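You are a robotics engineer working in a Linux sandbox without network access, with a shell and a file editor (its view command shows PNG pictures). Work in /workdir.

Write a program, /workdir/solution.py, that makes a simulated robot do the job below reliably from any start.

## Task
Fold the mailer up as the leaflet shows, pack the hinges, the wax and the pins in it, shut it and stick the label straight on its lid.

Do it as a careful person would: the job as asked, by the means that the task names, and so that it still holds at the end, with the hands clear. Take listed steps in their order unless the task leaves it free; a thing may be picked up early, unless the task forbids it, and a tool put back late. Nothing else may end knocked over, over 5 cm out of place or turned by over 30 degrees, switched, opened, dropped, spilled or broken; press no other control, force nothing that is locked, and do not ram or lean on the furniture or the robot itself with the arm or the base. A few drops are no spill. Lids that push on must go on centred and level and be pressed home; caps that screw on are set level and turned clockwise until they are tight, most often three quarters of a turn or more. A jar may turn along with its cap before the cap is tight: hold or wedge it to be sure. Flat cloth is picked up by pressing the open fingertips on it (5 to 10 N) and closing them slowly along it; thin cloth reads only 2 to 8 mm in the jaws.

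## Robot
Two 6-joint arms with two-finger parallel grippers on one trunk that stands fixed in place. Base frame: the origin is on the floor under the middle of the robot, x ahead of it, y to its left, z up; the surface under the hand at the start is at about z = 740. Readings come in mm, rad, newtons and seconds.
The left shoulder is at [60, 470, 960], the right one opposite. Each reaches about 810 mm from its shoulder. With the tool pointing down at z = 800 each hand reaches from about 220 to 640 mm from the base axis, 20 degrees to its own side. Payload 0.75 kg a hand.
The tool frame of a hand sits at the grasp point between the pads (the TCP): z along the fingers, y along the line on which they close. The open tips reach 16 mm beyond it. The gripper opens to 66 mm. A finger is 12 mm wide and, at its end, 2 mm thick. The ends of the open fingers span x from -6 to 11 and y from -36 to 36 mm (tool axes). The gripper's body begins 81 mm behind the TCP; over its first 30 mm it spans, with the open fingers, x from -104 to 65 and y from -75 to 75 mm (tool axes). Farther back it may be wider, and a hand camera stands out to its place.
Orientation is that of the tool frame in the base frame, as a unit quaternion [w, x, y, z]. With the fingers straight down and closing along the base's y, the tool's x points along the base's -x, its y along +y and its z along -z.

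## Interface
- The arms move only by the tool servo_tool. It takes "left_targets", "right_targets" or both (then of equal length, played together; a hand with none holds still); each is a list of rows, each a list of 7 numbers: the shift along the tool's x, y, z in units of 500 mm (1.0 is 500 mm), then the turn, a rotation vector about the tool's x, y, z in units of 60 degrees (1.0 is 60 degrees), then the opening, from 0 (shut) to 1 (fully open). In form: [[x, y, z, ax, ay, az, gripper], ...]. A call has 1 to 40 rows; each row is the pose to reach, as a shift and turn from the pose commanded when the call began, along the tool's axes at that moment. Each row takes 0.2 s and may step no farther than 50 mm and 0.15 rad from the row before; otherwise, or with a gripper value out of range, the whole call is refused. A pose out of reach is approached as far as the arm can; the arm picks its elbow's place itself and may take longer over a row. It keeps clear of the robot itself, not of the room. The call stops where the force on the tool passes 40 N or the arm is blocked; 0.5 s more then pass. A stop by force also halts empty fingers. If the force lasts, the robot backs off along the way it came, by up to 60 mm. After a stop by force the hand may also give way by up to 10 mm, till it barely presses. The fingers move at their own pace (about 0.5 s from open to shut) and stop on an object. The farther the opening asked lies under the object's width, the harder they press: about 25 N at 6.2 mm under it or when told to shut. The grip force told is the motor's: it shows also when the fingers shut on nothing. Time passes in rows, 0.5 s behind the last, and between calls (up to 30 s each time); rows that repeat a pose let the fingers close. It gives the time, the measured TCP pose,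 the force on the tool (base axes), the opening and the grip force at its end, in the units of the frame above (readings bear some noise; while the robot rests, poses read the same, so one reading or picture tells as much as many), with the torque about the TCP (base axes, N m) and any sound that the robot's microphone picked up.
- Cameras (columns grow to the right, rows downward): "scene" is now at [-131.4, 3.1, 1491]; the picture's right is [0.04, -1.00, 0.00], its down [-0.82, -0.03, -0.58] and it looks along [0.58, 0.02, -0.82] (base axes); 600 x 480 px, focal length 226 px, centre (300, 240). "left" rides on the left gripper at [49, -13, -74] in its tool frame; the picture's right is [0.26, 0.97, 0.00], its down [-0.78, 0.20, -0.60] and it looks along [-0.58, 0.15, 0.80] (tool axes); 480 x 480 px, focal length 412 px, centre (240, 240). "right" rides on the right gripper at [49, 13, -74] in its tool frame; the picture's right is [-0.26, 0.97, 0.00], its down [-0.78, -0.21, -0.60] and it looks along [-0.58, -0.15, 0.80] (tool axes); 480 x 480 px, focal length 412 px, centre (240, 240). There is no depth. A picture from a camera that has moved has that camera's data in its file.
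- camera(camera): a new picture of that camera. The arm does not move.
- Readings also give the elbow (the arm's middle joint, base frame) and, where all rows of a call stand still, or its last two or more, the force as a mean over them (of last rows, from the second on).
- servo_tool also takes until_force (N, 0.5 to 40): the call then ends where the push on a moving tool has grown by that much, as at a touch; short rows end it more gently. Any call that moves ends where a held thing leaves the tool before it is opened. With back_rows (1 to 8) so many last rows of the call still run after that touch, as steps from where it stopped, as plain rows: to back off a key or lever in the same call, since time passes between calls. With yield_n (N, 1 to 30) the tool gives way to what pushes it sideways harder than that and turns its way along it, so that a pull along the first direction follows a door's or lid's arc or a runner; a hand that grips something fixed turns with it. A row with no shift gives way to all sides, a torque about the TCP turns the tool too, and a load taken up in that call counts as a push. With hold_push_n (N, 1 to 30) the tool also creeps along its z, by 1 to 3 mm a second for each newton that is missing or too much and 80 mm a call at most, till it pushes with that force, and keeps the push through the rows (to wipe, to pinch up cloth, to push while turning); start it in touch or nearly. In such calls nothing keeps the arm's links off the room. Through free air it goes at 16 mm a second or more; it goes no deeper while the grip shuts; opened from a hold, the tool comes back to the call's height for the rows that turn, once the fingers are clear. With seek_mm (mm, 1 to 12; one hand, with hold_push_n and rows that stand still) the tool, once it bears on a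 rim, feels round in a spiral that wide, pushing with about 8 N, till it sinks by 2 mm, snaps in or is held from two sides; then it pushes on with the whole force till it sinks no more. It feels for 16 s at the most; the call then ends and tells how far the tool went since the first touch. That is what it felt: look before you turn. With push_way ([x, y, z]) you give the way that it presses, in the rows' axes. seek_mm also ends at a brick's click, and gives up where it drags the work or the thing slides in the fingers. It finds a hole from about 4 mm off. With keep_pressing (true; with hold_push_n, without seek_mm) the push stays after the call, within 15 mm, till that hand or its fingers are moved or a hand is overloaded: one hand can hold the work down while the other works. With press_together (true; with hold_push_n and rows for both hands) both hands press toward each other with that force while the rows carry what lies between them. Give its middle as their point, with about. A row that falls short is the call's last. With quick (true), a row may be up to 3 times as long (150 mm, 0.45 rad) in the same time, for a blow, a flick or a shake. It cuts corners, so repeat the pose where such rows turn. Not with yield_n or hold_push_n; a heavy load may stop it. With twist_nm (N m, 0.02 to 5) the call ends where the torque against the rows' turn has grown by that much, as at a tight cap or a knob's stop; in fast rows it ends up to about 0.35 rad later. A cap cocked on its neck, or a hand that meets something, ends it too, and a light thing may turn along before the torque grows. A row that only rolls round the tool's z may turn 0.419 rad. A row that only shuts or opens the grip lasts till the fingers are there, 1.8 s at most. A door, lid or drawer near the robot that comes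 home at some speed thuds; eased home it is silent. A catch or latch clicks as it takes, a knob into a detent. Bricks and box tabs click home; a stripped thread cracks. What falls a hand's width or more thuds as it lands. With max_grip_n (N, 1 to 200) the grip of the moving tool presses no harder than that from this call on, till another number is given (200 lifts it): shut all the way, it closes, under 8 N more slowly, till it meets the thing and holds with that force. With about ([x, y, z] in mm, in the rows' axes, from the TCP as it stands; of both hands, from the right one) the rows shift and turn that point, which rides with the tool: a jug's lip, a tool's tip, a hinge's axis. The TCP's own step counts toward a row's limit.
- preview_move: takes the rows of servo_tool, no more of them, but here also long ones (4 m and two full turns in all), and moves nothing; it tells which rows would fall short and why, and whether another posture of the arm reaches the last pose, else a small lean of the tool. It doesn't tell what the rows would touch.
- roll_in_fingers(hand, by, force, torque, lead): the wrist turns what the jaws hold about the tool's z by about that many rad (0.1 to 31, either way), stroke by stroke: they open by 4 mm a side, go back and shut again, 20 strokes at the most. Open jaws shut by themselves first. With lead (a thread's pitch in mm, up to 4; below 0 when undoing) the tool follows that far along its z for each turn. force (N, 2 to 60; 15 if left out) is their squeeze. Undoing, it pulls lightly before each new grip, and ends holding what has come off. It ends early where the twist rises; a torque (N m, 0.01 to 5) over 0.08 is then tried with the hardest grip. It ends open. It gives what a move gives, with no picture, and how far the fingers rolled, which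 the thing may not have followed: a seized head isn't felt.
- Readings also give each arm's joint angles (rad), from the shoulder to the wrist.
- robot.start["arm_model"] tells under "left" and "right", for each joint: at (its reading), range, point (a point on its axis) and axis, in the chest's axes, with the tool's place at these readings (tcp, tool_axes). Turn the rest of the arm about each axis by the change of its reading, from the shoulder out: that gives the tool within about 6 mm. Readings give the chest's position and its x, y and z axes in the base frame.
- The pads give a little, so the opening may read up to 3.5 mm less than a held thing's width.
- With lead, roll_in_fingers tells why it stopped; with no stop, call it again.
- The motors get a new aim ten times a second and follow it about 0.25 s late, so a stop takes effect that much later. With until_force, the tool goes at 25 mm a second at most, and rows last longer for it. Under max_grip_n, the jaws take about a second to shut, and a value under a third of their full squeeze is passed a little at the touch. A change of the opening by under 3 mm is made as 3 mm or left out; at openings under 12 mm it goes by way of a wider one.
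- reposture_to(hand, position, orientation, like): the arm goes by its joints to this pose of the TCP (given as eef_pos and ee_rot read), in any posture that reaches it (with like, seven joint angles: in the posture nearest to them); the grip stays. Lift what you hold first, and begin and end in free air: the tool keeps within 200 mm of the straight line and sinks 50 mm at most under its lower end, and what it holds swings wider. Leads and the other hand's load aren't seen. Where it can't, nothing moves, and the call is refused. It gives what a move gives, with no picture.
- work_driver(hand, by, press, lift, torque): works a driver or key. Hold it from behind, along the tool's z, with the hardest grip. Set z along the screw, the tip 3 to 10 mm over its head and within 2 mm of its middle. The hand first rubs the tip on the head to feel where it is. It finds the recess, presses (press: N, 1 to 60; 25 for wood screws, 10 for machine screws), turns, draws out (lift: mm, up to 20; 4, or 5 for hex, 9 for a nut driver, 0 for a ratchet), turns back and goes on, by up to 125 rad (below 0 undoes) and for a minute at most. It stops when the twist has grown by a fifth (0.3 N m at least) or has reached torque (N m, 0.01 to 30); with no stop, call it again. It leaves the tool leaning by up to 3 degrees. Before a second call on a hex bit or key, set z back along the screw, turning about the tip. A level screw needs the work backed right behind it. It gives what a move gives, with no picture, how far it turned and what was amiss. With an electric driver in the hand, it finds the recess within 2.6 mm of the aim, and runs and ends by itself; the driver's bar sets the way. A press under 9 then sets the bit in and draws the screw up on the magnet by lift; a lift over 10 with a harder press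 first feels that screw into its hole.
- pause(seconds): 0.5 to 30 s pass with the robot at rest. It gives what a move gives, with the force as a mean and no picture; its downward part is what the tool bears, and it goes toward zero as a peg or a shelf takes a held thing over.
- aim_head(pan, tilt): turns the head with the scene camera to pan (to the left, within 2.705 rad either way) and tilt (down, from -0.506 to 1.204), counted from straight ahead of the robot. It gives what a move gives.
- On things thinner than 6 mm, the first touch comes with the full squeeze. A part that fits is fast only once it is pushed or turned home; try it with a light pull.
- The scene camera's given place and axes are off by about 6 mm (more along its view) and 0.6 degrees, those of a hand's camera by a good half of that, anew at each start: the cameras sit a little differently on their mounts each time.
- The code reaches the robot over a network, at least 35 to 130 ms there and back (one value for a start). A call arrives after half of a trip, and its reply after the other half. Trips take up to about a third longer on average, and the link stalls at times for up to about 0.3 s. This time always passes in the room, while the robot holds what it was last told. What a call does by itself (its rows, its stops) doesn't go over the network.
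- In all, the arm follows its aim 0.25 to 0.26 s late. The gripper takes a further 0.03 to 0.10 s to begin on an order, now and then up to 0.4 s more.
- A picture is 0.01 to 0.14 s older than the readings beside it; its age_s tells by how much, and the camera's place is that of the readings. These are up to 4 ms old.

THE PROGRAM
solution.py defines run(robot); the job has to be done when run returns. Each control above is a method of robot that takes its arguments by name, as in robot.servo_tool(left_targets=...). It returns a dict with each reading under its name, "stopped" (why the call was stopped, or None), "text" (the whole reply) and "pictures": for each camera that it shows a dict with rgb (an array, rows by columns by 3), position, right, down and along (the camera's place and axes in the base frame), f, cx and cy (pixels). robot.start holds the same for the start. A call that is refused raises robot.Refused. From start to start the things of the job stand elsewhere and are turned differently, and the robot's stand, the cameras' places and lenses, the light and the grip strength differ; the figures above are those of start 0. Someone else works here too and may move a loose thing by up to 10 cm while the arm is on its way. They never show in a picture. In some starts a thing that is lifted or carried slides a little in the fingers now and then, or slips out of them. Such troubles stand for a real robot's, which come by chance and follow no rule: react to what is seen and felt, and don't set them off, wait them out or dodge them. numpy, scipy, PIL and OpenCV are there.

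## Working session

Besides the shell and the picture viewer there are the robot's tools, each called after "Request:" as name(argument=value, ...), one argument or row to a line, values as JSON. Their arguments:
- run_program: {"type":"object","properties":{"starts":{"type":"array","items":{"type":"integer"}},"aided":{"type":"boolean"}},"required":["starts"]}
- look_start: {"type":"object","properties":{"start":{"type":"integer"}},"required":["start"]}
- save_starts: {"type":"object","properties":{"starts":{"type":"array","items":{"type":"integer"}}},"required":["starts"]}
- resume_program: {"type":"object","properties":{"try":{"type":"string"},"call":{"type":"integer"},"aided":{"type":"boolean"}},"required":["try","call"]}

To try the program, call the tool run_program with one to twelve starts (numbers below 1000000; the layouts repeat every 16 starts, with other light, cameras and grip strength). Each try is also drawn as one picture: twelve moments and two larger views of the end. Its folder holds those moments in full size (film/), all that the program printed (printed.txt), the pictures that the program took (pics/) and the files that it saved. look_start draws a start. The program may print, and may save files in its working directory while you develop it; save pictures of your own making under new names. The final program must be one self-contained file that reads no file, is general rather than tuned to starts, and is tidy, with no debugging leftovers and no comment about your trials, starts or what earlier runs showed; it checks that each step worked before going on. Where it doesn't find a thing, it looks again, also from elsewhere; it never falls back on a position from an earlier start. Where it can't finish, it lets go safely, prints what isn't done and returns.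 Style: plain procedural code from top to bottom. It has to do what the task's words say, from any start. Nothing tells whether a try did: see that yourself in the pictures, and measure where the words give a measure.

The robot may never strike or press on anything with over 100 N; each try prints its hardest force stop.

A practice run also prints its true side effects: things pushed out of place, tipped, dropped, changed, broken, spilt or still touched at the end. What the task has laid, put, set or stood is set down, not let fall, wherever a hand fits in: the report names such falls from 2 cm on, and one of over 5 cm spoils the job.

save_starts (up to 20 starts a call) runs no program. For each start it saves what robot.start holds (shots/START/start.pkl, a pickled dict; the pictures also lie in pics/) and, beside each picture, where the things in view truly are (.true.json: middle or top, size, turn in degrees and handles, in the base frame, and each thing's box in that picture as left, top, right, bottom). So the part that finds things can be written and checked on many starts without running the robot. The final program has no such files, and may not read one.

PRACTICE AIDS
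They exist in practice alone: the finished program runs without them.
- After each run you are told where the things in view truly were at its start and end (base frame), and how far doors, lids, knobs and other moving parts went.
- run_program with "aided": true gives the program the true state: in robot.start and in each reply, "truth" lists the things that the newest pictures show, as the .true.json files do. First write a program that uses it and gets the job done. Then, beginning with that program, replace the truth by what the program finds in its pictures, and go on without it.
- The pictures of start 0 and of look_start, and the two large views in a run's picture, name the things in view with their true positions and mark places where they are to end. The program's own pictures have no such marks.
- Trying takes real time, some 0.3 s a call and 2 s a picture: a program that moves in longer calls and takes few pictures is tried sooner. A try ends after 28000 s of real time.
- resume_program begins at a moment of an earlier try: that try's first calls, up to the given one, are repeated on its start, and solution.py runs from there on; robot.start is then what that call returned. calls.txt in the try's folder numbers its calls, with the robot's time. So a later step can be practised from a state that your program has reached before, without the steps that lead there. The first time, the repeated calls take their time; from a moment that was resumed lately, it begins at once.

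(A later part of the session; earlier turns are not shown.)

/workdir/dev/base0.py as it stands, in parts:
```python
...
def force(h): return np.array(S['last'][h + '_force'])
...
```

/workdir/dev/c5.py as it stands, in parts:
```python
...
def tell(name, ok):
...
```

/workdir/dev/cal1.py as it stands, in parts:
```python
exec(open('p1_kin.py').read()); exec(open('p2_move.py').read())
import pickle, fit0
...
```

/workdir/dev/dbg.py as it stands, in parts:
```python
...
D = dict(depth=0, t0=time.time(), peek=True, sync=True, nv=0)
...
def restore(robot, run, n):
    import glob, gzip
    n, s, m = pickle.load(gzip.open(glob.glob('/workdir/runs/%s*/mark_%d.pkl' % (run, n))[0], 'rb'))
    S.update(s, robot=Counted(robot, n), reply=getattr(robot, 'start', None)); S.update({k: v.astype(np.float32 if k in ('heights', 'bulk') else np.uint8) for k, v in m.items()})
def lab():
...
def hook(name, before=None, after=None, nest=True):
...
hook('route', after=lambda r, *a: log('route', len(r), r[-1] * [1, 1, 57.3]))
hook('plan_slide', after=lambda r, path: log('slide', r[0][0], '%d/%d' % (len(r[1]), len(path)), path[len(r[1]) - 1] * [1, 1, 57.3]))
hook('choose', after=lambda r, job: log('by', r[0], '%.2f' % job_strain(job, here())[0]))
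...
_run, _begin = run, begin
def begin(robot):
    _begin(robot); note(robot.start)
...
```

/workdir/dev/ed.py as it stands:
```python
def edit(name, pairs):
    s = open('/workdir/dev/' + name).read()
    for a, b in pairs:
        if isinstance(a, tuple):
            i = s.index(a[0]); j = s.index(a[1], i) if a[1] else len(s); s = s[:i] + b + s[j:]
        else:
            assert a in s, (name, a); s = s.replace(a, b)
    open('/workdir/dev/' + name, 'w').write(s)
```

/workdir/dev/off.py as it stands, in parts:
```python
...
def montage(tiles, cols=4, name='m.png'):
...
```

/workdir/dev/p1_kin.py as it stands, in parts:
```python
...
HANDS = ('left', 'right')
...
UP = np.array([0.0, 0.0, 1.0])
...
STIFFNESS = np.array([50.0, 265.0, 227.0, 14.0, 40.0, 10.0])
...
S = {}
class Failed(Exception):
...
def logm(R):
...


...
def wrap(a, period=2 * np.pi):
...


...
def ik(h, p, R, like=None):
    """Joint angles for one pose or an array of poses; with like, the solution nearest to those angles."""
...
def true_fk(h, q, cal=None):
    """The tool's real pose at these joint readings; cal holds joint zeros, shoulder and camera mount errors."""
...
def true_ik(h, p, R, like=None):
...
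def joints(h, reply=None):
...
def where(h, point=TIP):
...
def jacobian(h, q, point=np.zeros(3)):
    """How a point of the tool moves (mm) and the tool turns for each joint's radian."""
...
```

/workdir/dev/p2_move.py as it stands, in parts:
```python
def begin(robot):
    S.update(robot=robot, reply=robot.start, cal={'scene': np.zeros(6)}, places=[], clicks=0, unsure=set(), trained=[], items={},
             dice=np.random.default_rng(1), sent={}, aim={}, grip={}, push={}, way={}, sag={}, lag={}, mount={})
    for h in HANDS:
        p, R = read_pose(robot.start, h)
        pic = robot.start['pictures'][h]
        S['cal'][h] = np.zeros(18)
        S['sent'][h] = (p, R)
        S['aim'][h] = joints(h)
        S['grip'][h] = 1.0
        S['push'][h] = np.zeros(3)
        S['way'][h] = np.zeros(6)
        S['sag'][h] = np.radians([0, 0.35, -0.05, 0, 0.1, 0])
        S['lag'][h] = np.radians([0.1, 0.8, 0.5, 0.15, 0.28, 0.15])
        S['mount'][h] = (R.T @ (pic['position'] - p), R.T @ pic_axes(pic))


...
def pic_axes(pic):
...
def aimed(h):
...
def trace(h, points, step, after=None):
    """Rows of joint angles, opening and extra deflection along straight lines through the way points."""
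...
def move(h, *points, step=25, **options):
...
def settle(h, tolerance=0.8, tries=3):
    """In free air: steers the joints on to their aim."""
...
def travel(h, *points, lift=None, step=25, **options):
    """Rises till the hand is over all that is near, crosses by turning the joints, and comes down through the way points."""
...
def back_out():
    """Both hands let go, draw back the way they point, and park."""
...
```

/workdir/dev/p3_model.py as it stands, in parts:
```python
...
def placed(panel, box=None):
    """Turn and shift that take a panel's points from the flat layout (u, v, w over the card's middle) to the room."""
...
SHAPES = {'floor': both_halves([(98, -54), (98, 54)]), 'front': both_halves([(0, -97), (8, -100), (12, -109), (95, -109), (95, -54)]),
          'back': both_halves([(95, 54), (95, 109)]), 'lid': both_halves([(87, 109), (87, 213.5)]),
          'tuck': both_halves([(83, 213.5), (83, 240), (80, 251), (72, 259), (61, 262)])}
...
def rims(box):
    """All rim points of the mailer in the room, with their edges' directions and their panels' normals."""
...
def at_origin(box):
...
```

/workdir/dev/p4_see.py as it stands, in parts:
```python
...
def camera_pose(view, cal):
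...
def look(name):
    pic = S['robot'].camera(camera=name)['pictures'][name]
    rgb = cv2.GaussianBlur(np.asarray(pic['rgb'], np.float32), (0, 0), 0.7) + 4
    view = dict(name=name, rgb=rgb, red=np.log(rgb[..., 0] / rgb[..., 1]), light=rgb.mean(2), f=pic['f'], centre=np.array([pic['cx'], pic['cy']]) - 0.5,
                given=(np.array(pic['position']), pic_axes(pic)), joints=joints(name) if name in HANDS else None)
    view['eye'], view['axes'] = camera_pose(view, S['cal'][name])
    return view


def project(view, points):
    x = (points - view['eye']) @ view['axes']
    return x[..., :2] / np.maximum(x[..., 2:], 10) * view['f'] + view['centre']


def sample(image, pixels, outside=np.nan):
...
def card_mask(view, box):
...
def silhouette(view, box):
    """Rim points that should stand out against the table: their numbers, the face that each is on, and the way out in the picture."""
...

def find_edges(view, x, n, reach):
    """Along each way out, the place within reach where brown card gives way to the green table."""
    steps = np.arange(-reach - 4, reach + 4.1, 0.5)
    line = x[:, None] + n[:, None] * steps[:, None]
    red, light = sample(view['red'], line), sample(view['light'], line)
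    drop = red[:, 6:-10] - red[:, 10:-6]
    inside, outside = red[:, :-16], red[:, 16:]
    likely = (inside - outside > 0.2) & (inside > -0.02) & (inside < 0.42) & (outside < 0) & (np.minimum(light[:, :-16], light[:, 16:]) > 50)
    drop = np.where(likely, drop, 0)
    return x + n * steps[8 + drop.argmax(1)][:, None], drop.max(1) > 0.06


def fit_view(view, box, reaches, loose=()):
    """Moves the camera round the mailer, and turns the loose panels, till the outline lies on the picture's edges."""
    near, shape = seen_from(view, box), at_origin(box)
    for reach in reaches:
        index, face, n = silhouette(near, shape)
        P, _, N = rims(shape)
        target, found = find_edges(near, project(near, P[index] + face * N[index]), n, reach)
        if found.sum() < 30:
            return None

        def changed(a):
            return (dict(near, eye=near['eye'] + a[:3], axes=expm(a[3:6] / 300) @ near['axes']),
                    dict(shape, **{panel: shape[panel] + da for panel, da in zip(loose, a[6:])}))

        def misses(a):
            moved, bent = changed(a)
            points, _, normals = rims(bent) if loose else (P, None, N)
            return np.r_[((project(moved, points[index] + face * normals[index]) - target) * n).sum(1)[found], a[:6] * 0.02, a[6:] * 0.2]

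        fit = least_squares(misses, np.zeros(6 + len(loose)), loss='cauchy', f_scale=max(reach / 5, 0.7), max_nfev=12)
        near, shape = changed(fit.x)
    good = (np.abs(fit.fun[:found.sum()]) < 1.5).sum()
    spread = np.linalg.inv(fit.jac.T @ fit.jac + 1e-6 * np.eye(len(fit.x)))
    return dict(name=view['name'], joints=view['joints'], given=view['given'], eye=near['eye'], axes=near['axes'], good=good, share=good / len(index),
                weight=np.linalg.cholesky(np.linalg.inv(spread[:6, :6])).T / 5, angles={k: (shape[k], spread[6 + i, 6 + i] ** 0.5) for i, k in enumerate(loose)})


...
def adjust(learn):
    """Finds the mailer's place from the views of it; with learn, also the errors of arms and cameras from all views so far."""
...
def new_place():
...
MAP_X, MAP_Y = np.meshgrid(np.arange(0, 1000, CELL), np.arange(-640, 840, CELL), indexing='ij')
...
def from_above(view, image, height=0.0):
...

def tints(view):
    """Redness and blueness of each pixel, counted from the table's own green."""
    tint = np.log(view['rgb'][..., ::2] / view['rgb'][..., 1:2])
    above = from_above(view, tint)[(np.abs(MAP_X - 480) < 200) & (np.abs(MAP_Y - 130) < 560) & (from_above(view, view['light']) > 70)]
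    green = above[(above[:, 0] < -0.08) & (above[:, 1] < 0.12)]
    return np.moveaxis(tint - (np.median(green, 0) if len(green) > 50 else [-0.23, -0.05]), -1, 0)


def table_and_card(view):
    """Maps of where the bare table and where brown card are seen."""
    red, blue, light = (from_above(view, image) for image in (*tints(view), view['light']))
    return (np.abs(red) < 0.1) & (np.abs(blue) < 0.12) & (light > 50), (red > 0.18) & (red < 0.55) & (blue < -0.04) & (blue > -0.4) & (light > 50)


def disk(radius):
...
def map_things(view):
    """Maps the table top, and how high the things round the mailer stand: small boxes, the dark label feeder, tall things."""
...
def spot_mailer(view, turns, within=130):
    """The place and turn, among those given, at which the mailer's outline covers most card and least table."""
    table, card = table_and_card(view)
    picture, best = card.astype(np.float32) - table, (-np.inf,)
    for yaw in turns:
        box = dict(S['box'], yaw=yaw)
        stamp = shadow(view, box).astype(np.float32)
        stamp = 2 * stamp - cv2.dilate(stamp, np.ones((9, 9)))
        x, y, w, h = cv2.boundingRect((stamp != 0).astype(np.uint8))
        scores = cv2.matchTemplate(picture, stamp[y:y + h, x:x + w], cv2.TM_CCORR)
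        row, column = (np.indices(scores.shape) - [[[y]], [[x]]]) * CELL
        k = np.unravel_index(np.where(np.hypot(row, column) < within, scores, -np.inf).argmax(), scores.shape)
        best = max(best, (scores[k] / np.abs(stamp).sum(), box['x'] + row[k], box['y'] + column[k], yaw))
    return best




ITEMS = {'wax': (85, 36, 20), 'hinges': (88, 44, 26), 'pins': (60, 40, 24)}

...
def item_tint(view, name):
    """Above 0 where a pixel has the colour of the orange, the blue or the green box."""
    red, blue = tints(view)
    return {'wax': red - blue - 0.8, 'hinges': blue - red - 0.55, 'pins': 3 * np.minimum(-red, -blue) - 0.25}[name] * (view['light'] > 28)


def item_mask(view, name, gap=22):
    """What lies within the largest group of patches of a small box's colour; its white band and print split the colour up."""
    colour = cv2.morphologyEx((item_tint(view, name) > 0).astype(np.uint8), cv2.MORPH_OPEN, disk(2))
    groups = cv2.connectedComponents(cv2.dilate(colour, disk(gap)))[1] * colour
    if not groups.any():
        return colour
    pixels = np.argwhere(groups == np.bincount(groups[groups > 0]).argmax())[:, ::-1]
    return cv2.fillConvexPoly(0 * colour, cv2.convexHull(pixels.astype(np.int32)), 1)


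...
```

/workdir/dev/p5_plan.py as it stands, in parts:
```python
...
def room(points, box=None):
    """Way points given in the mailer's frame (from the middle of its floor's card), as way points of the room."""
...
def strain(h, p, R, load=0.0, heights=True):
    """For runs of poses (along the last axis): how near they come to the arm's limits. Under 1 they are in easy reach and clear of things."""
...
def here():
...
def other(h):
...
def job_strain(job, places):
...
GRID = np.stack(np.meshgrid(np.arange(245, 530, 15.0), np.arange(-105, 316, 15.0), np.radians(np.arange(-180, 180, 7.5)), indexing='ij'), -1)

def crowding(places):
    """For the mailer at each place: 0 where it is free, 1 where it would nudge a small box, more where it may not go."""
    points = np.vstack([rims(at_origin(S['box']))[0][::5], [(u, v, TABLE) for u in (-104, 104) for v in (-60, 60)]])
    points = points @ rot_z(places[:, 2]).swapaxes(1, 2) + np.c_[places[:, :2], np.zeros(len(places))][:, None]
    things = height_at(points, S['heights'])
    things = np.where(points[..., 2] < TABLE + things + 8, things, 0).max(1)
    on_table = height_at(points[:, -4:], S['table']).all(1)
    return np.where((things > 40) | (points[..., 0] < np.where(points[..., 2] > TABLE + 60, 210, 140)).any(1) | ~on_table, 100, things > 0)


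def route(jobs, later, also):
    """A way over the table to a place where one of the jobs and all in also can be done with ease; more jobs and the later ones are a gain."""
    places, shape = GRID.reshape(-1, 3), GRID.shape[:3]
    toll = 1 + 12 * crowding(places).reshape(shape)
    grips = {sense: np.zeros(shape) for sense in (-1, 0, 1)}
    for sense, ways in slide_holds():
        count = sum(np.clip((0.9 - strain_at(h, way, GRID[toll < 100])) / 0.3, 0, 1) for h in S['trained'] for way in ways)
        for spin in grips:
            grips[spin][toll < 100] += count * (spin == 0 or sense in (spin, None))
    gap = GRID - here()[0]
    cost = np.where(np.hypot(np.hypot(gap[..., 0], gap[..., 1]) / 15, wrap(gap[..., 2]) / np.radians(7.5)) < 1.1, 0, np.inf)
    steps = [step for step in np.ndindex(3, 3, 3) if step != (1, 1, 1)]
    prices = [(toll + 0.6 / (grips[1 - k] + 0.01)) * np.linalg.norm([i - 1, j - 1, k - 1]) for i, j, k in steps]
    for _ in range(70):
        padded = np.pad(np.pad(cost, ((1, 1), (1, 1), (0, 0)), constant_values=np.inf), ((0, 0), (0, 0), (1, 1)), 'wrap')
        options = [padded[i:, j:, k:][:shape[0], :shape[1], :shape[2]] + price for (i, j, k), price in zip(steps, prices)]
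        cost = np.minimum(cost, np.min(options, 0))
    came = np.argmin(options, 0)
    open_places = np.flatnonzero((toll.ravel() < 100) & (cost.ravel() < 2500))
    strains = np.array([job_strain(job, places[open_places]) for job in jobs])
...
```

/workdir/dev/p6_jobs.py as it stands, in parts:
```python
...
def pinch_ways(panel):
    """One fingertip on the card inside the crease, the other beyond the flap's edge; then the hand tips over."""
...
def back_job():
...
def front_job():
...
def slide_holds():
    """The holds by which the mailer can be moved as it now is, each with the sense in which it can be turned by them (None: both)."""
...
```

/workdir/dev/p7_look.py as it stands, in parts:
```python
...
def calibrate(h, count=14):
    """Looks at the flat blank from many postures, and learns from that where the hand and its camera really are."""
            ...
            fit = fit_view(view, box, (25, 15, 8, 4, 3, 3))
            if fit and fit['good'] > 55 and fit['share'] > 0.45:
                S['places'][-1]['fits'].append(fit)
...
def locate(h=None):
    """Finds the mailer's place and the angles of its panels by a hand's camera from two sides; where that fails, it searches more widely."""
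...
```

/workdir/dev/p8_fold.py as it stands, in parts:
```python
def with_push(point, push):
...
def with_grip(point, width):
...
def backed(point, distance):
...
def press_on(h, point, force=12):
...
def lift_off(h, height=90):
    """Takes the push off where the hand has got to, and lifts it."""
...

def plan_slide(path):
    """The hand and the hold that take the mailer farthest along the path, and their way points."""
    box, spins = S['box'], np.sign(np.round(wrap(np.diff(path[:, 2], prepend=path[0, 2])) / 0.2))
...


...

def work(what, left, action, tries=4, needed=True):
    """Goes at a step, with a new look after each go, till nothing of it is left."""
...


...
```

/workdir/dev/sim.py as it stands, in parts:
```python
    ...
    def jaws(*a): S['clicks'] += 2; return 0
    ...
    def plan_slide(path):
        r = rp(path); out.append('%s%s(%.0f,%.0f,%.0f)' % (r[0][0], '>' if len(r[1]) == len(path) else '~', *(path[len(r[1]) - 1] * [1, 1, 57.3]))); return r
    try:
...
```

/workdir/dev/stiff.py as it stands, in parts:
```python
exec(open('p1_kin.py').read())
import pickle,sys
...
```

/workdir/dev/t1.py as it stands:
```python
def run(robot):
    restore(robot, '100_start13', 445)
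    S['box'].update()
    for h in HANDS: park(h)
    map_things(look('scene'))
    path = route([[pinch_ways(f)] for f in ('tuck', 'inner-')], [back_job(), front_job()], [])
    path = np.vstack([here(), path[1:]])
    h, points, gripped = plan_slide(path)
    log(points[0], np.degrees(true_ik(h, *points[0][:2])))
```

View /workdir/runs/100_start13/film.png

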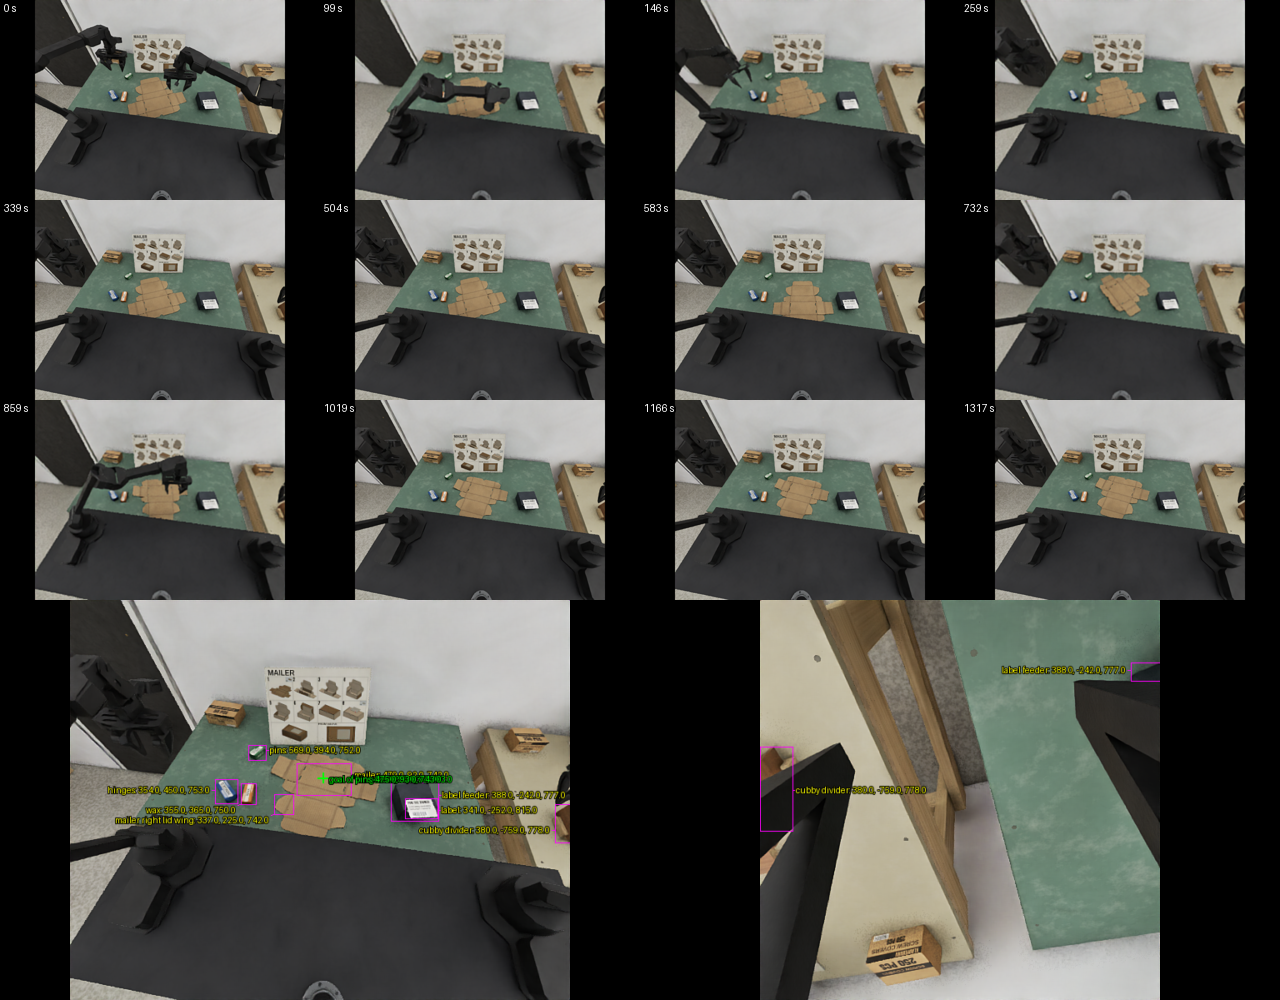

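```bash
cd /workdir/dev; cat > f1.py <<'E'
exec(open('off.py').read())
class R: start=None; Refused=KeyboardInterrupt
restore(R, '100_start13', 445)
path = route([[pinch_ways(f)] for f in ('tuck', 'inner-')], [back_job(), front_job()], [])
path = np.vstack([here(), path[1:]])
h, points, gripped = plan_slide(path)
pulls = [b[0] - a[0] for a, b in zip(points, points[1:])]
S['aim'][h] = true_ik(h, *points[0][:2]); S['push'][h] = -16 * UP
rows = trace(h, [with_push(point, 8 * pull / max(np.linalg.norm(pull), 8) - 16 * UP) for point, pull in zip(points[1:], pulls)], 9)
for a, b in zip(rows, rows[1:]):
    J = jacobian(h, a[0]); J[:3] /= 1000
    fr = np.linalg.solve(J.T, STIFFNESS * np.sign(b[0] - a[0]) * S['lag'][h]); tot = fr + np.linalg.solve(J.T, STIFFNESS * a[3])
    print(a[2], fr[:3], tot[:3], round(np.linalg.norm(tot[:3])))
E
python f1.py; rm -f log.txt; sed -n '228,300p' ../runs/100_start13/log.txt | tail -3; ls ../runs/100_start2/pics | grep -E 'right|scene' | grep png | tr '\n' ' '
```

```text
[  3.6  -1.8 -16. ] [13.1 -9.8 -9.7] [ 16.6 -11.6 -25.7] 33
[  7.1  -3.6 -16. ] [13.6 -9.8 -9.5] [ 20.7 -13.4 -25.5] 35
[  7.4  -0.8 -16. ] [14.  -9.8 -9.3] [ 21.4 -10.7 -25.3] 35
[  7.7   2.  -16. ] [ 14.4 -10.   -9.1] [ 22.2  -7.9 -25.1] 34
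[  7.8   1.4 -16. ] [ 14.9 -10.1  -8.8] [ 22.7  -8.7 -24.8] 35
[  8.    0.8 -16. ] [ 15.4 -10.4  -8.6] [ 23.4  -9.5 -24.6] 35
[  8.    0.5 -16. ] [ 15.8 -10.6  -8.5] [ 23.8 -10.1 -24.5] 36
[  8.    0.1 -16. ] [ 16.2 -10.8  -8.4] [ 24.2 -10.7 -24.4] 36
[  8.   -0.2 -16. ] [ 16.7 -11.1  -8.2] [ 24.7 -11.3 -24.2] 36
[  8.   -0.6 -16. ] [ 17.2 -11.4  -8.1] [ 25.2 -12.  -24.1] 37
[  7.9  -0.9 -16. ] [ 17.8 -11.8  -8. ] [ 25.7 -12.7 -24. ] 37
[  7.9  -1.2 -16. ] [ 18.2 -12.5  -7.9] [ 26.1 -13.7 -23.9] 38
[  7.3  -2.7 -16. ] [ 18.8 -13.1  -7.7] [ 26.1 -15.9 -23.7] 39
[  6.8  -4.3 -16. ] [ 19.4 -13.8  -7.7] [ 26.2 -18.1 -23.7] 40
[  6.4  -4.8 -16. ] [ 20.2 -14.7  -7.6] [ 26.6 -19.4 -23.6] 40
000_right.png 000_scene.png 005_scene.png 048_scene.png 049_scene.png 057_scene.png 072_scene.png 077_scene.png 086_scene.png 096_scene.png 107_scene.png 115_scene.png 123_scene.png 139_scene.png 155_scene.png 157_right.png 159_right.png 162_right.png 164_right.png 166_right.png 168_right.png 171_right.png 173_right.png 176_right.png 179_right.png 181_right.png 183_right.png 185_right.png 188_right.png 191_scene.png 192_scene.png 195_right.png 197_right.png 200_right.png 202_right.png 204_right.png 206_right.png 208_right.png 211_right.png 213_right.png 215_right.png 217_right.png 219_right.png 222_right.png 224_right.png 227_scene.png 228_scene.png 231_right.png 233_right.png 235_right.png 237_right.png 240_right.png 242_right.png 244_right.png 246_right.png 248_right.png 250_right.png 253_right.png 255_right.png 257_right.png 259_right.png 261_scene.png 
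```

```bash
cd /workdir/dev; cat >> off.py <<'E'
def load(f):
    j = json.load(open(f[:-4] + '.json')); rgb = cv2.GaussianBlur(np.asarray(Image.open(f).convert('RGB'), np.float32), (0, 0), 0.7) + 4
    g = (np.array(j['position']), pic_axes(j)); name = f[:-4].split('_')[-1]
    v = dict(name=name, rgb=rgb, red=np.log(rgb[..., 0] / rgb[..., 1]), light=rgb.mean(2), f=j['f'], centre=np.array([j['cx'], j['cy']]) - 0.5, given=g, eye=g[0], axes=g[1], joints=None)
    if 'cal' in S:
        if name != 'scene':
            R = g[1] @ S['mount'][name][1].T; v['joints'] = ik(name, g[0] - R @ S['mount'][name][0], R)
        v['eye'], v['axes'] = camera_pose(v, S['cal'][name])
    return v
def overlay(v, box, col=(255, 0, 0), im=None):
    im = np.ascontiguousarray(v['rgb'].clip(0, 255).astype(np.uint8)) if im is None else im
    for k, sh in SHAPES.items():
        R, p = placed(k, box); cv2.polylines(im, [np.round(project(v, np.c_[sh, np.zeros(len(sh))] @ R.T + p).clip(-3000, 3000) * 16).astype(np.int32)], True, col, 1, cv2.LINE_AA, 4)
    return im
class NoRobot: start = None; Refused = KeyboardInterrupt
def log(*a): print(*a)
E
cat > f2.py <<'E'
exec(open('off.py').read())
restore(NoRobot, '100_start2', 123)
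P = '/workdir/runs/100_start2/pics/'
def park(h): pass
fs = iter(sorted(f for f in glob.glob(P + '*.png') if int(f.split('/')[-1][:3]) > 150 and 'left' not in f))
def look(name):
    f = next(fs); assert name in f, (name, f); return load(f)
def look_from(h, p, R): return look(h)
hook('fit_view', after=lambda r, v, *a: print(v['name'], r and (r['good'], round(r['share'], 2))))
hook('adjust', after=lambda r, l: print('adj', l, round(r, 2), here() * [1, 1, 57.3]))
print(here())
calibrate('right')
E
python f2.py 2>&1 | head -40
```

```text
[[330.4 -40.2  -0.3]]
CALIBRATE right t=0
scene (np.int64(217), np.float64(0.64))
adj False 0.12 [[331.4 -40.3 -15.2]]
right (np.int64(60), np.float64(0.49))
adj True 0.43 [[331.7 -40.1 -15.1]]
right (np.int64(81), np.float64(0.39))
right (np.int64(117), np.float64(0.67))
adj True 0.46 [[335.3 -38.6 -14.6]]
right (np.int64(118), np.float64(0.71))
right (np.int64(82), np.float64(0.45))
right (np.int64(111), np.float64(0.65))
adj True 0.45 [[337.8 -37.3 -14.4]]
right (np.int64(157), np.float64(0.62))
right (np.int64(31), np.float64(0.18))
right (np.int64(80), np.float64(0.32))
right (np.int64(53), np.float64(0.39))
right (np.int64(64), np.float64(0.26))
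right (np.int64(68), np.float64(0.45))
right (np.int64(73), np.float64(0.5))
right (np.int64(58), np.float64(0.5))
adj True 0.46 [[337.5 -36.7 -14.6]]
adj True 0.46 [[337.5 -36.7 -14.6]]
scene (np.int64(217), np.float64(0.64))
adj False 0.07 [[336.4 -36.5 -14.9]]
scene (np.int64(219), np.float64(0.64))
adj False 0.1 [[331.5 -40.2 -15.2]]
right (np.int64(119), np.float64(0.56))
adj True 0.47 [[331.9 -39.7 -15.2]]
right (np.int64(76), np.float64(0.46))
adj True 0.44 [[336.3 -37.1 -14.8]]
right (np.int64(53), np.float64(0.38))
right (np.int64(45), np.float64(0.23))
right (np.int64(57), np.float64(0.34))
right (np.int64(130), np.float64(0.58))
right (np.int64(79), np.float64(0.36))
right (np.int64(104), np.float64(0.55))
adj True 0.44 [[336.9 -37.7 -14.6]]
right (np.int64(139), np.float64(0.44))
right (np.int64(111), np.float64(0.47))
```

```bash
cd /workdir/dev; cat > f3.py <<'E'
exec(open('off.py').read())
restore(NoRobot, '100_start2', 123)
P = '/workdir/runs/100_start2/pics/'
tiles = []
for n in (159, 168, 173, 176, 179, 181, 202, 204):
    v = load(P + '%d_right.png' % n); box = dict(S['box'], x=340, y=-38, yaw=np.radians(-15))
    fit = fit_view(v, box, (25, 15, 8, 4, 3, 3)); near, shape = dict(v, eye=fit['eye'], axes=fit['axes']), at_origin(box)
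    im = overlay(near, shape); index, face, nn = silhouette(near, shape); Pp, _, N = rims(shape)
    target, found = find_edges(near, project(near, Pp[index] + face * N[index]), nn, 3)
    for t, f in zip(target, found): cv2.circle(im, tuple(map(int, t)), 2, (0, 255, 255) if f else (0, 0, 255), -1)
    tiles.append(cv2.resize(im, (360, 360))); print(fit['good'], fit['share'], np.median(v['light']))
montage(tiles, 4)
E
python f3.py
```

```text
80 0.3883495145631068 110.48214
107 0.6257309941520468 122.734085
31 0.18562874251497005 147.07538
79 0.316 114.860565
53 0.38405797101449274 145.6153
65 0.2620967741935484 126.108536
46 0.23834196891191708 120.23442
57 0.3352941176470588 127.39279
```

View /workdir/m.png

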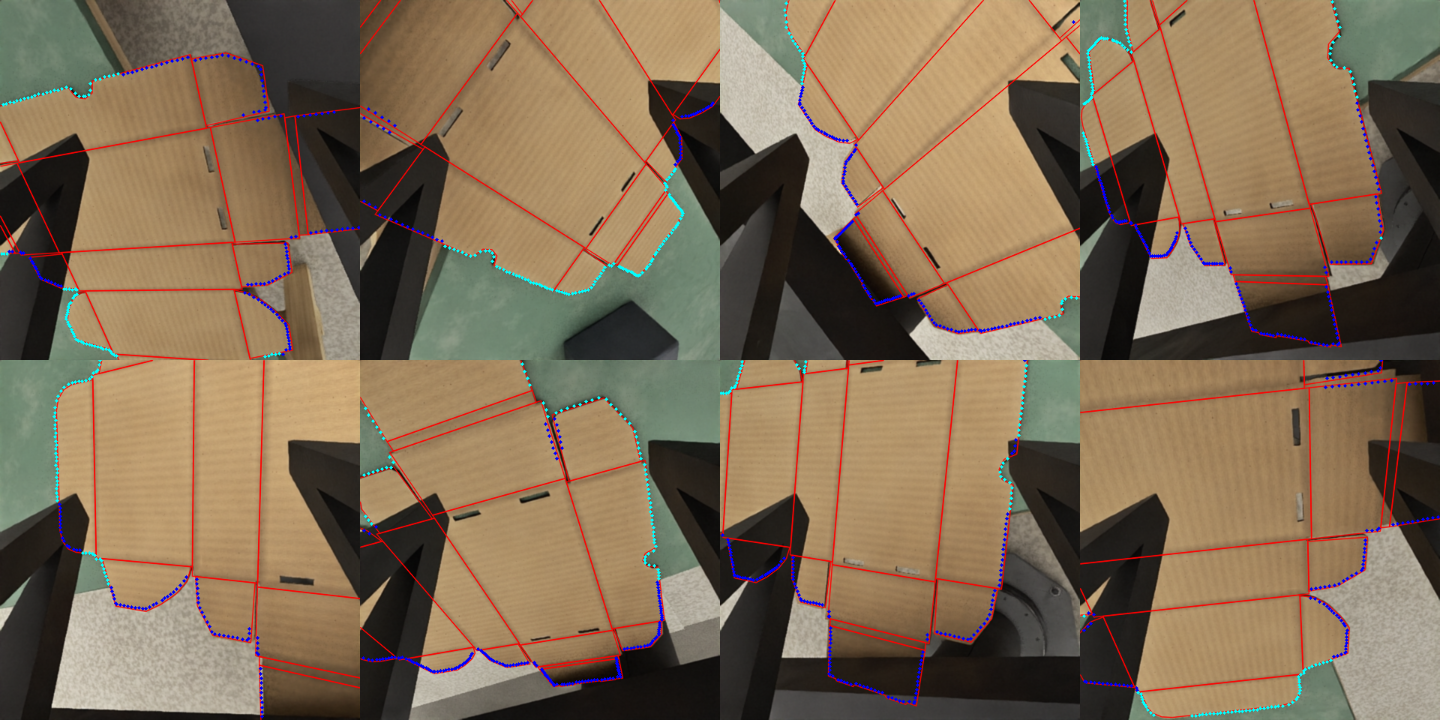

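```bash
cd /workdir/dev; cat > f4.py <<'E'
exec(open('off.py').read())
old = find_edges
def new(view, x, n, reach):
    steps = np.arange(-reach - 4, reach + 4.1, 0.5)
    line = x[:, None] + n[:, None] * steps[:, None]
    if 'brown' not in view: view['brown'] = np.log(view['rgb'][..., 0] / view['rgb'][..., 2]) - view['zero']
    brown, light = sample(view['brown'], line), sample(view['light'], line)
    drop = brown[:, 6:-10] - brown[:, 10:-6]
    inside, outside = brown[:, :-16], brown[:, 16:]
    likely = (inside - outside > 0.28) & (inside > 0.45) & (inside < 1.25) & (outside < 0.5) & (np.minimum(light[:, :-16], light[:, 16:]) > 50)
    drop = np.where(likely, drop, 0)
    return x + n * steps[8 + drop.argmax(1)][:, None], drop.max(1) > 0.09
for run, m, h, lo, hi, pose in (('100_start2', 123, 'right', 156, 189, (340, -38, -15)), ('100_start2', 35, 'left', 6, 47, (393, 126, -75)), ('100_start7', 34, 'left', 6, 47, (365, 29, -107)), ('100_start13', 244, 'left', 6, 46, (341, 107, -65)), ('100_start0', 36, 'left', 6, 48, (345, 48, -8))):
    for find_edges in (old, new):
        restore(NoRobot, run, m); S['box'].update(x=pose[0], y=pose[1], yaw=np.radians(pose[2])); S['places'] = []; new_place(); sh = []; vals = []
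        for f in sorted(glob.glob('/workdir/runs/%s/pics/*_%s.png' % (run, h))):
            if lo <= int(f.split('/')[-1][:3]) <= hi:
                v = load(f); r, b = tints(v); v['zero'] = np.median(np.log(v['rgb'][..., 0] / v['rgb'][..., 2]) - (r - b))
                fit = fit_view(v, S['box'], (25, 15, 8, 4, 3, 3))
                if fit: sh.append(fit['share']); S['places'][-1]['fits'].append(fit)
                vals.append((v['zero'], np.median((r - b)[(cv2.erode(card_mask(v, S['box']), disk(8)) > 0) & (v['light'] > 70)])))
        print(run, h, find_edges.__name__, np.round(np.array(sh) * 100), 'misfit %.3f' % adjust(True), here()[0] * [1, 1, 57.3], np.round(np.array(vals).T * 100)[:, :6].astype(int).tolist())
E
python f4.py
```

```text
100_start2 right find_edges [50. 39. 67. 71. 45. 63. 63. 19. 32. 38. 26. 44. 50. 51.] misfit 0.424 [342.  -35.7 -14.6] [[1, 0, 1, -1, 1, -1], [53, 54, 51, 53, 53, 54]]
100_start2 right new [62. 54. 74. 70. 59. 62. 67. 68. 55. 76. 52. 53. 74. 50.] misfit 0.516 [341.2 -35.5 -14.7] [[1, 0, 1, -1, 1, -1], [53, 54, 51, 53, 53, 54]]
100_start2 left find_edges [69. 71. 48. 81. 73. 68. 53. 53. 57. 47. 67. 68. 34.] misfit 0.437 [391.8 126.2 -74.7] [[7, 7, 8, 7, 8, 7], [53, 53, 53, 55, 52, 55]]
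100_start2 left new [63. 74. 57. 83. 73. 74. 59. 58. 63. 59. 72. 67. 43. 49.] misfit 0.423 [391.9 126.2 -74.8] [[7, 7, 8, 7, 8, 7], [53, 53, 53, 55, 52, 55]]
100_start7 left find_edges [90. 79. 60. 82. 78. 70. 69. 60. 70. 57. 56. 63. 76. 70.] misfit 0.536 [ 372.2   37.5 -106.3] [[-19, -19, -17, -19, -19, -17], [49, 49, 48, 49, 49, 46]]
100_start7 left new [86. 83. 29. 68. 61. 17. 62. 53. 66. 53. 53. 61. 28.] misfit 0.537 [ 366.2   31.9 -107. ] [[-19, -19, -17, -19, -19, -17], [49, 49, 48, 49, 49, 46]]
100_start13 left find_edges [77. 80. 72. 51. 66. 59. 69. 71. 79. 72. 76. 84. 76. 59.] misfit 0.432 [340.  106.8 -65.5] [[-3, -2, -3, -4, -2, -3], [54, 52, 53, 55, 52, 54]]
100_start13 left new [78. 79. 69. 52. 64. 59. 71. 71. 79. 69. 74. 84. 69. 57.] misfit 0.438 [340.1 106.6 -65.5] [[-3, -2, -3, -4, -2, -3], [54, 52, 53, 55, 52, 54]]
100_start0 left find_edges [83. 55. 67. 57. 62. 63. 64. 76. 81. 59. 39. 68. 74. 56.] misfit 0.439 [352.2  52.2  -7.8] [[-12, -11, -11, -12, -12, -9], [57, 54, 55, 56, 56, 52]]
100_start0 left new [83. 54. 68. 52. 60. 61. 64. 74. 77. 58. 39. 69. 74. 54.] misfit 0.461 [352.   52.2  -7.8] [[-12, -11, -11, -12, -12, -9], [57, 54, 55, 56, 56, 52]]
```

```bash
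cd /workdir/dev; python - <<'E'
from ed import edit
edit('p4_see.py', [(("    view = dict(name=name, rgb=rgb", "def project("), '''    return prepared(dict(name=name, rgb=rgb, f=pic['f'], centre=np.array([pic['cx'], pic['cy']]) - 0.5,
                         given=(np.array(pic['position']), pic_axes(pic)), joints=joints(name) if name in HANDS else None))


def prepared(view):
    """Adds the camera's real pose, and each pixel's lightness, redness, blueness and brownness, counted from the table's own green."""
    view['eye'], view['axes'] = camera_pose(view, S['cal'][view['name']])
    view['light'], tint = view['rgb'].mean(2), np.log(view['rgb'][..., ::2] / view['rgb'][..., 1:2])
    above = from_above(view, tint)[(np.abs(MAP_X - 480) < 200) & (np.abs(MAP_Y - 130) < 560) & (from_above(view, view['light']) > 70)]
    green = above[(above[:, 0] < -0.08) & (above[:, 1] < 0.12)]
    if len(green) > 150:
        S['green'][view['name']] = np.median(green, 0)
    view['red'], view['blue'] = np.moveaxis(tint - S['green'].get(view['name'], [-0.23, -0.05]), -1, 0)
    view['brown'] = 2 * view['red'] - view['blue']
    return view


'''),
(("def find_edges(", "def fit_view("), '''def find_edges(view, x, n, reach):
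    """Along each way out, the place within reach where the brown card ends; and whether there is one, and light enough to tell."""
    steps = np.arange(-reach - 4, reach + 4.1, 0.5)
    line = x[:, None] + n[:, None] * steps[:, None]
    brown, light = sample(view['brown'], line), sample(view['light'], line)
    inside, outside, lit = brown[:, :-16], brown[:, 16:], np.minimum(light[:, :-16], light[:, 16:]) > 50
    likely = (inside - outside > 0.33) & (inside > 0.55) & (inside < 1.65) & (outside < 0.62) & lit
    drop = np.where(likely, brown[:, 6:-10] - brown[:, 10:-6], 0)
    return x + n * steps[8 + drop.argmax(1)][:, None], drop.max(1) > 0.12, lit.any(1)


'''),
("target, found = find_edges(", "target, found, lit = find_edges("), ("share=good / len(index)", "share=good / lit.sum()"),
(("def tints(view):", "def table_and_card("), ""),
("for image in (*tints(view), view['light']))", "for image in (view['red'], view['blue'], view['light']))"),
("    red, blue = tints(view)\n", "    red, blue = view['red'], view['blue']\n"),
("    return best\n\n\n\n\n", "    return best\n\n\n")])
edit('p2_move.py' if 'def begin' in open('p2_move.py').read() else 'p1_kin.py', [("items={},", "items={}, green={},")])
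edit('off.py', [(("    v = dict(name=name, rgb=rgb, red", "def overlay"), '''    v = dict(name=name, rgb=rgb, f=j['f'], centre=np.array([j['cx'], j['cy']]) - 0.5, given=g, joints=None); S.setdefault('green', {})
    if name != 'scene':
        R = g[1] @ S['mount'][name][1].T; v['joints'] = ik(name, g[0] - R @ S['mount'][name][0], R)
    return prepared(v)
''')])
edit('dbg.py', [("    S.update(s, robot=", "    S.setdefault('green', {}); S.update(s, robot=")])
E
sh mk.sh; cat > f4.py <<'E'
exec(open('off.py').read())
for run, m, h, lo, hi, pose in (('100_start2', 123, 'right', 156, 189, (340, -38, -15)), ('100_start2', 35, 'left', 6, 47, (393, 126, -75)), ('100_start7', 34, 'left', 6, 47, (365, 29, -107)), ('100_start13', 244, 'left', 6, 46, (341, 107, -65)), ('100_start0', 36, 'left', 6, 48, (345, 48, -8)), ('100_start0', 36, 'scene', 4, 50, (345, 48, -8)), ('100_start7', 34, 'scene', 4, 50, (365, 29, -107))):
        restore(NoRobot, run, m); S['box'].update(x=pose[0], y=pose[1], yaw=np.radians(pose[2])); S['places'] = []; new_place(); sh = []; vals = []
        for f in sorted(glob.glob('/workdir/runs/%s/pics/*_%s.png' % (run, h))):
            if lo <= int(f.split('/')[-1][:3]) <= hi:
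                v = load(f)
                fit = fit_view(v, S['box'], (25, 15, 8, 4, 3, 3) if h != 'scene' else (4, 3, 2))
                if fit: sh.append(fit['share']); S['places'][-1]['fits'].append(fit)
                vals.append(np.percentile(v['brown'][(cv2.erode(card_mask(v, S['box']), disk(4)) > 0) & (v['light'] > 70)], [10, 50, 90]))
        print(run, h, np.round(np.array(sh) * 100), 'misfit %.3f' % adjust(True), here()[0] * [1, 1, 57.3], np.median(vals, 0) * 100)
E
python f4.py
```

```text
100_start2 right [79. 72. 95. 94. 92. 91. 92. 91. 85. 87. 71. 76. 87. 66.] misfit 0.493 [341.4 -35.6 -14.7] [84.3 89.3 94.6]
100_start2 left [89. 91. 79. 93. 89. 94. 85. 90. 86. 84. 90. 95. 83. 91.] misfit 0.429 [391.8 126.2 -74.8] [85.7 90.7 95. ]
100_start7 left [91. 93. 87. 92. 83. 80. 89. 92. 84. 77. 66. 82. 89. 86.] misfit 0.482 [ 367.5   33.5 -106.8] [79.7 82.7 87. ]
100_start13 left [92. 93. 77. 83. 87. 89. 87. 96. 78. 88. 83. 94. 99. 85.] misfit 0.430 [340.1 106.5 -65.5] [85.9 89.8 94.5]
100_start0 left [98. 83. 88. 71. 75. 84. 90. 92. 84. 73. 58. 97. 83. 83.] misfit 0.437 [352.2  52.2  -7.8] [88.4 92.7 96.3]
100_start0 scene [88. 88. 85.] misfit 0.152 [331.3  52.7  -8.4] [92.6 95.7 98. ]
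100_start7 scene [100. 100. 100.] misfit 0.212 [ 348.2   28.4 -107.6] [87.2 89.6 92.1]
```

```bash
cd /workdir/dev; python - <<'E'
from ed import edit
edit('p8_fold.py', [(("def plan_slide(path):", "def work("), '''def plan_slide(path, failures):
    """The hold that takes the mailer farthest along the path, and its way points. Holds that have failed count for less."""
    box, spins = S['box'], np.sign(np.round(wrap(np.diff(path[:, 2], prepend=path[0, 2])) / 0.2))
    best = (0,)
    for sense, ways in slide_holds():
        count = np.argmax(np.r_[(spins != 0) & (spins != sense) & (sense is not None), True])
        for h in S['trained']:
            for k, way in enumerate(ways):
                points = [room(way, dict(box, x=x, y=y, yaw=yaw))[0] for x, y, yaw in path[:count]]
                p, R = np.array([point[0] for point in points]), np.array([point[1] for point in points])
                strains = [strain(h, p[:n + 1], R[:n + 1]) for n in range(count)]
                n, hold = sum(s < 0.97 for s in strains), (h, sense, k // 6)
                best = max(best, ((n - 1) * 0.3 ** failures.count(hold), -abs(sense or 0) - strains[n - 1], hold, points[:n]), key=lambda option: option[:2])
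    if best[0] <= 0:
        raise Failed('no hand can slide the mailer on')
    return best[2:]


def dragging(h, points):
    """Way points that press on the card and pull it along; less hard where the joints' friction would make the robot stop for force."""
    for a, b in zip(points, points[1:]):
        q0, q1, pull = true_ik(h, *a[:2]), true_ik(h, *b[:2]), b[0] - a[0]
        friction, push = 1000 * np.linalg.solve(jacobian(h, q1).T, STIFFNESS * S['lag'][h] * np.sign(q1 - q0))[:3], 8 * pull / max(np.linalg.norm(pull), 8) - 16 * UP
        yield with_push(b, push * next((share for share in (1, 0.85, 0.7, 0.6) if np.linalg.norm(friction + share * push) < 30), 0.5))


def gap(a, b):
    """How far two places of the mailer are apart, in steps of the grid."""
    return np.hypot(np.hypot(*(a - b).T[:2]) / 15, wrap((a - b).T[2]) / np.radians(7.5)).T


def slide(path, failures):
    """Slides the mailer along the path, as far as one hold of one hand will take it. Tells whether that was all the way."""
    path = np.vstack([here(), path[min(len(path) - 1, 1):]])
    hold, points = plan_slide(path, failures)
    h, goal = hold[0], path[len(points) - 1]
    park(other(h))
    try:
        if hold[1] is None:
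            travel(h, with_grip(backed(points[0], 45), 36), with_grip(points[0], 36))
            settle(h)
            jaws(h, 0, 15)
            move(h, *points[1:], step=12)
            settle(h)
            jaws(h, 36)
        else:
            press_on(h, points[0], 16)
            move(h, *dragging(h, points), step=9)
        lift_off(h)
    except Bumped:
        back_out()
    S['box'].update(zip(('x', 'y', 'yaw'), goal))
    locate(h)
    if gap(here()[0], goal) > 0.6 * gap(path[0], goal):
        failures.append(hold)
    return len(points) == len(path)


def bring(jobs, later=(), also=()):
    """Sees to it that the mailer lies where one of the jobs can be done, and those in also. Gives that job's number."""
    there, failures = True, []
    for slides in range(16):
        strains = [job_strain(job, here())[0] for job in jobs]
        if max([min(strains)] + [job_strain(job, here())[0] for job in also if slides < 8]) < (0.93 if there else 0.6):
            return int(np.argmin(strains))
        for h in HANDS:
            park(h)
        map_things(look('scene'))
        path = route(jobs, later, also)
        if len(path) < 3 and min(strains) < 0.93:
            return int(np.argmin(strains))
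        there = slide(path, failures)
    raise Failed('the mailer could not be brought to a place for the next step')


''')])
edit('p8_fold.py', [('''def gap(a, b):
    """How far two places of the mailer are apart, in steps of the grid."""
    return np.hypot(np.hypot(*(a - b).T[:2]) / 15, wrap((a - b).T[2]) / np.radians(7.5)).T


''', '')])
edit('p5_plan.py', [("def crowding(", '''def gap(a, b):
    """How far two places of the mailer are apart, in steps of the grid."""
    return np.hypot(np.linalg.norm((a - b)[..., :2], axis=-1) / 15, wrap((a - b)[..., 2]) / np.radians(7.5))


def crowding('''), ("""    gap = GRID - here()[0]
    cost = np.where(np.hypot(np.hypot(gap[..., 0], gap[..., 1]) / 15, wrap(gap[..., 2]) / np.radians(7.5)) < 1.1, 0, np.inf)
""", """    cost = np.where(gap(GRID, here()[0]) < 1.1, 0, np.inf)
""")])
edit('p4_see.py', [("def item_mask(view, name, gap=22):", "def item_mask(view, name, reach=22):"), ("disk(gap)", "disk(reach)")])
edit('p7_look.py', [("fit['share'] > 0.45", "fit['share'] > 0.55")])
edit('dbg.py', [("hook('plan_slide', after=lambda r, path: log('slide', r[0][0], '%d/%d' % (len(r[1]), len(path)), path[len(r[1]) - 1] * [1, 1, 57.3]))",
"""hook('plan_slide', after=lambda r, path, f: (D.update(slid=r[1][0][4]), log('slide', r[0], '%d/%d' % (len(r[1]), len(path)), path[len(r[1]) - 1] * [1, 1, 57.3])))
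def _lift(h, *a):
    tip = D.pop('slid', None)
    if tip is not None:
        p, R = aimed(h); log('  end', where(h, tip) - p - R @ tip, np.degrees(logm(true_fk(h, joints(h))[1] @ R.T)), S['push'][h], S['reply'][h + '_force'])
hook('lift_off', _lift)""")])
edit('sim.py', [("def plan_slide(path):\n        r = rp(path);", "def plan_slide(path, f):\n        r = rp(path, f);"), ("(r[0][0], '>'", "(r[0][0][0], '>'")])
E
python - <<'E'
exec(open('/workdir/dev/ed.py').read())
E
: > t1.py; sh mk.sh; cat > f5.py <<'E'
exec(open('off.py').read())
restore(NoRobot, '100_start13', 445)
path = route([[pinch_ways(f)] for f in ('tuck', 'inner-')], [back_job(), front_job()], [])
hold, points = plan_slide(np.vstack([here(), path[1:]]), [])
print([p[3] for p in dragging(hold[0], points)])
E
python f5.py; OMP_NUM_THREADS=1 python sim.py 7
```

```text
route 8 [440. -15.  30.]
slide ('left', -1, 4) 8/8 [440. -15.  30.]
[array([ 4.3, -2.2, -9.6]), array([  5.4,   1.4, -11.2]), array([ 4.8,  0.5, -9.6]), array([ 4. , -0.1, -8. ]), array([ 4. , -0.6, -8. ]), array([ 3.4, -2.1, -8. ]), array([ 3. , -2.6, -8. ])]
7 87s 14 v517/435 pinR4 pinL7 l~(440,-15,-8) r>(440,-15,30) pinL4 pinR5 l>(365,60,-8) bacL4 froR4 l>(350,60,-105) earL3 earL2 l~(380,30,-30) r>(395,15,75) earL2 earL7 squL0 l>(455,165,90) rolR4 l>(380,-45,90) rolL4 l~(395,105,128) pack l~(380,0,75) r>(380,-45,53) winL4 r~(380,30,98) l>(380,60,128) winR4 l~(380,0,68) tucR3 tucR10 preR3 lab5 <moL5
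```

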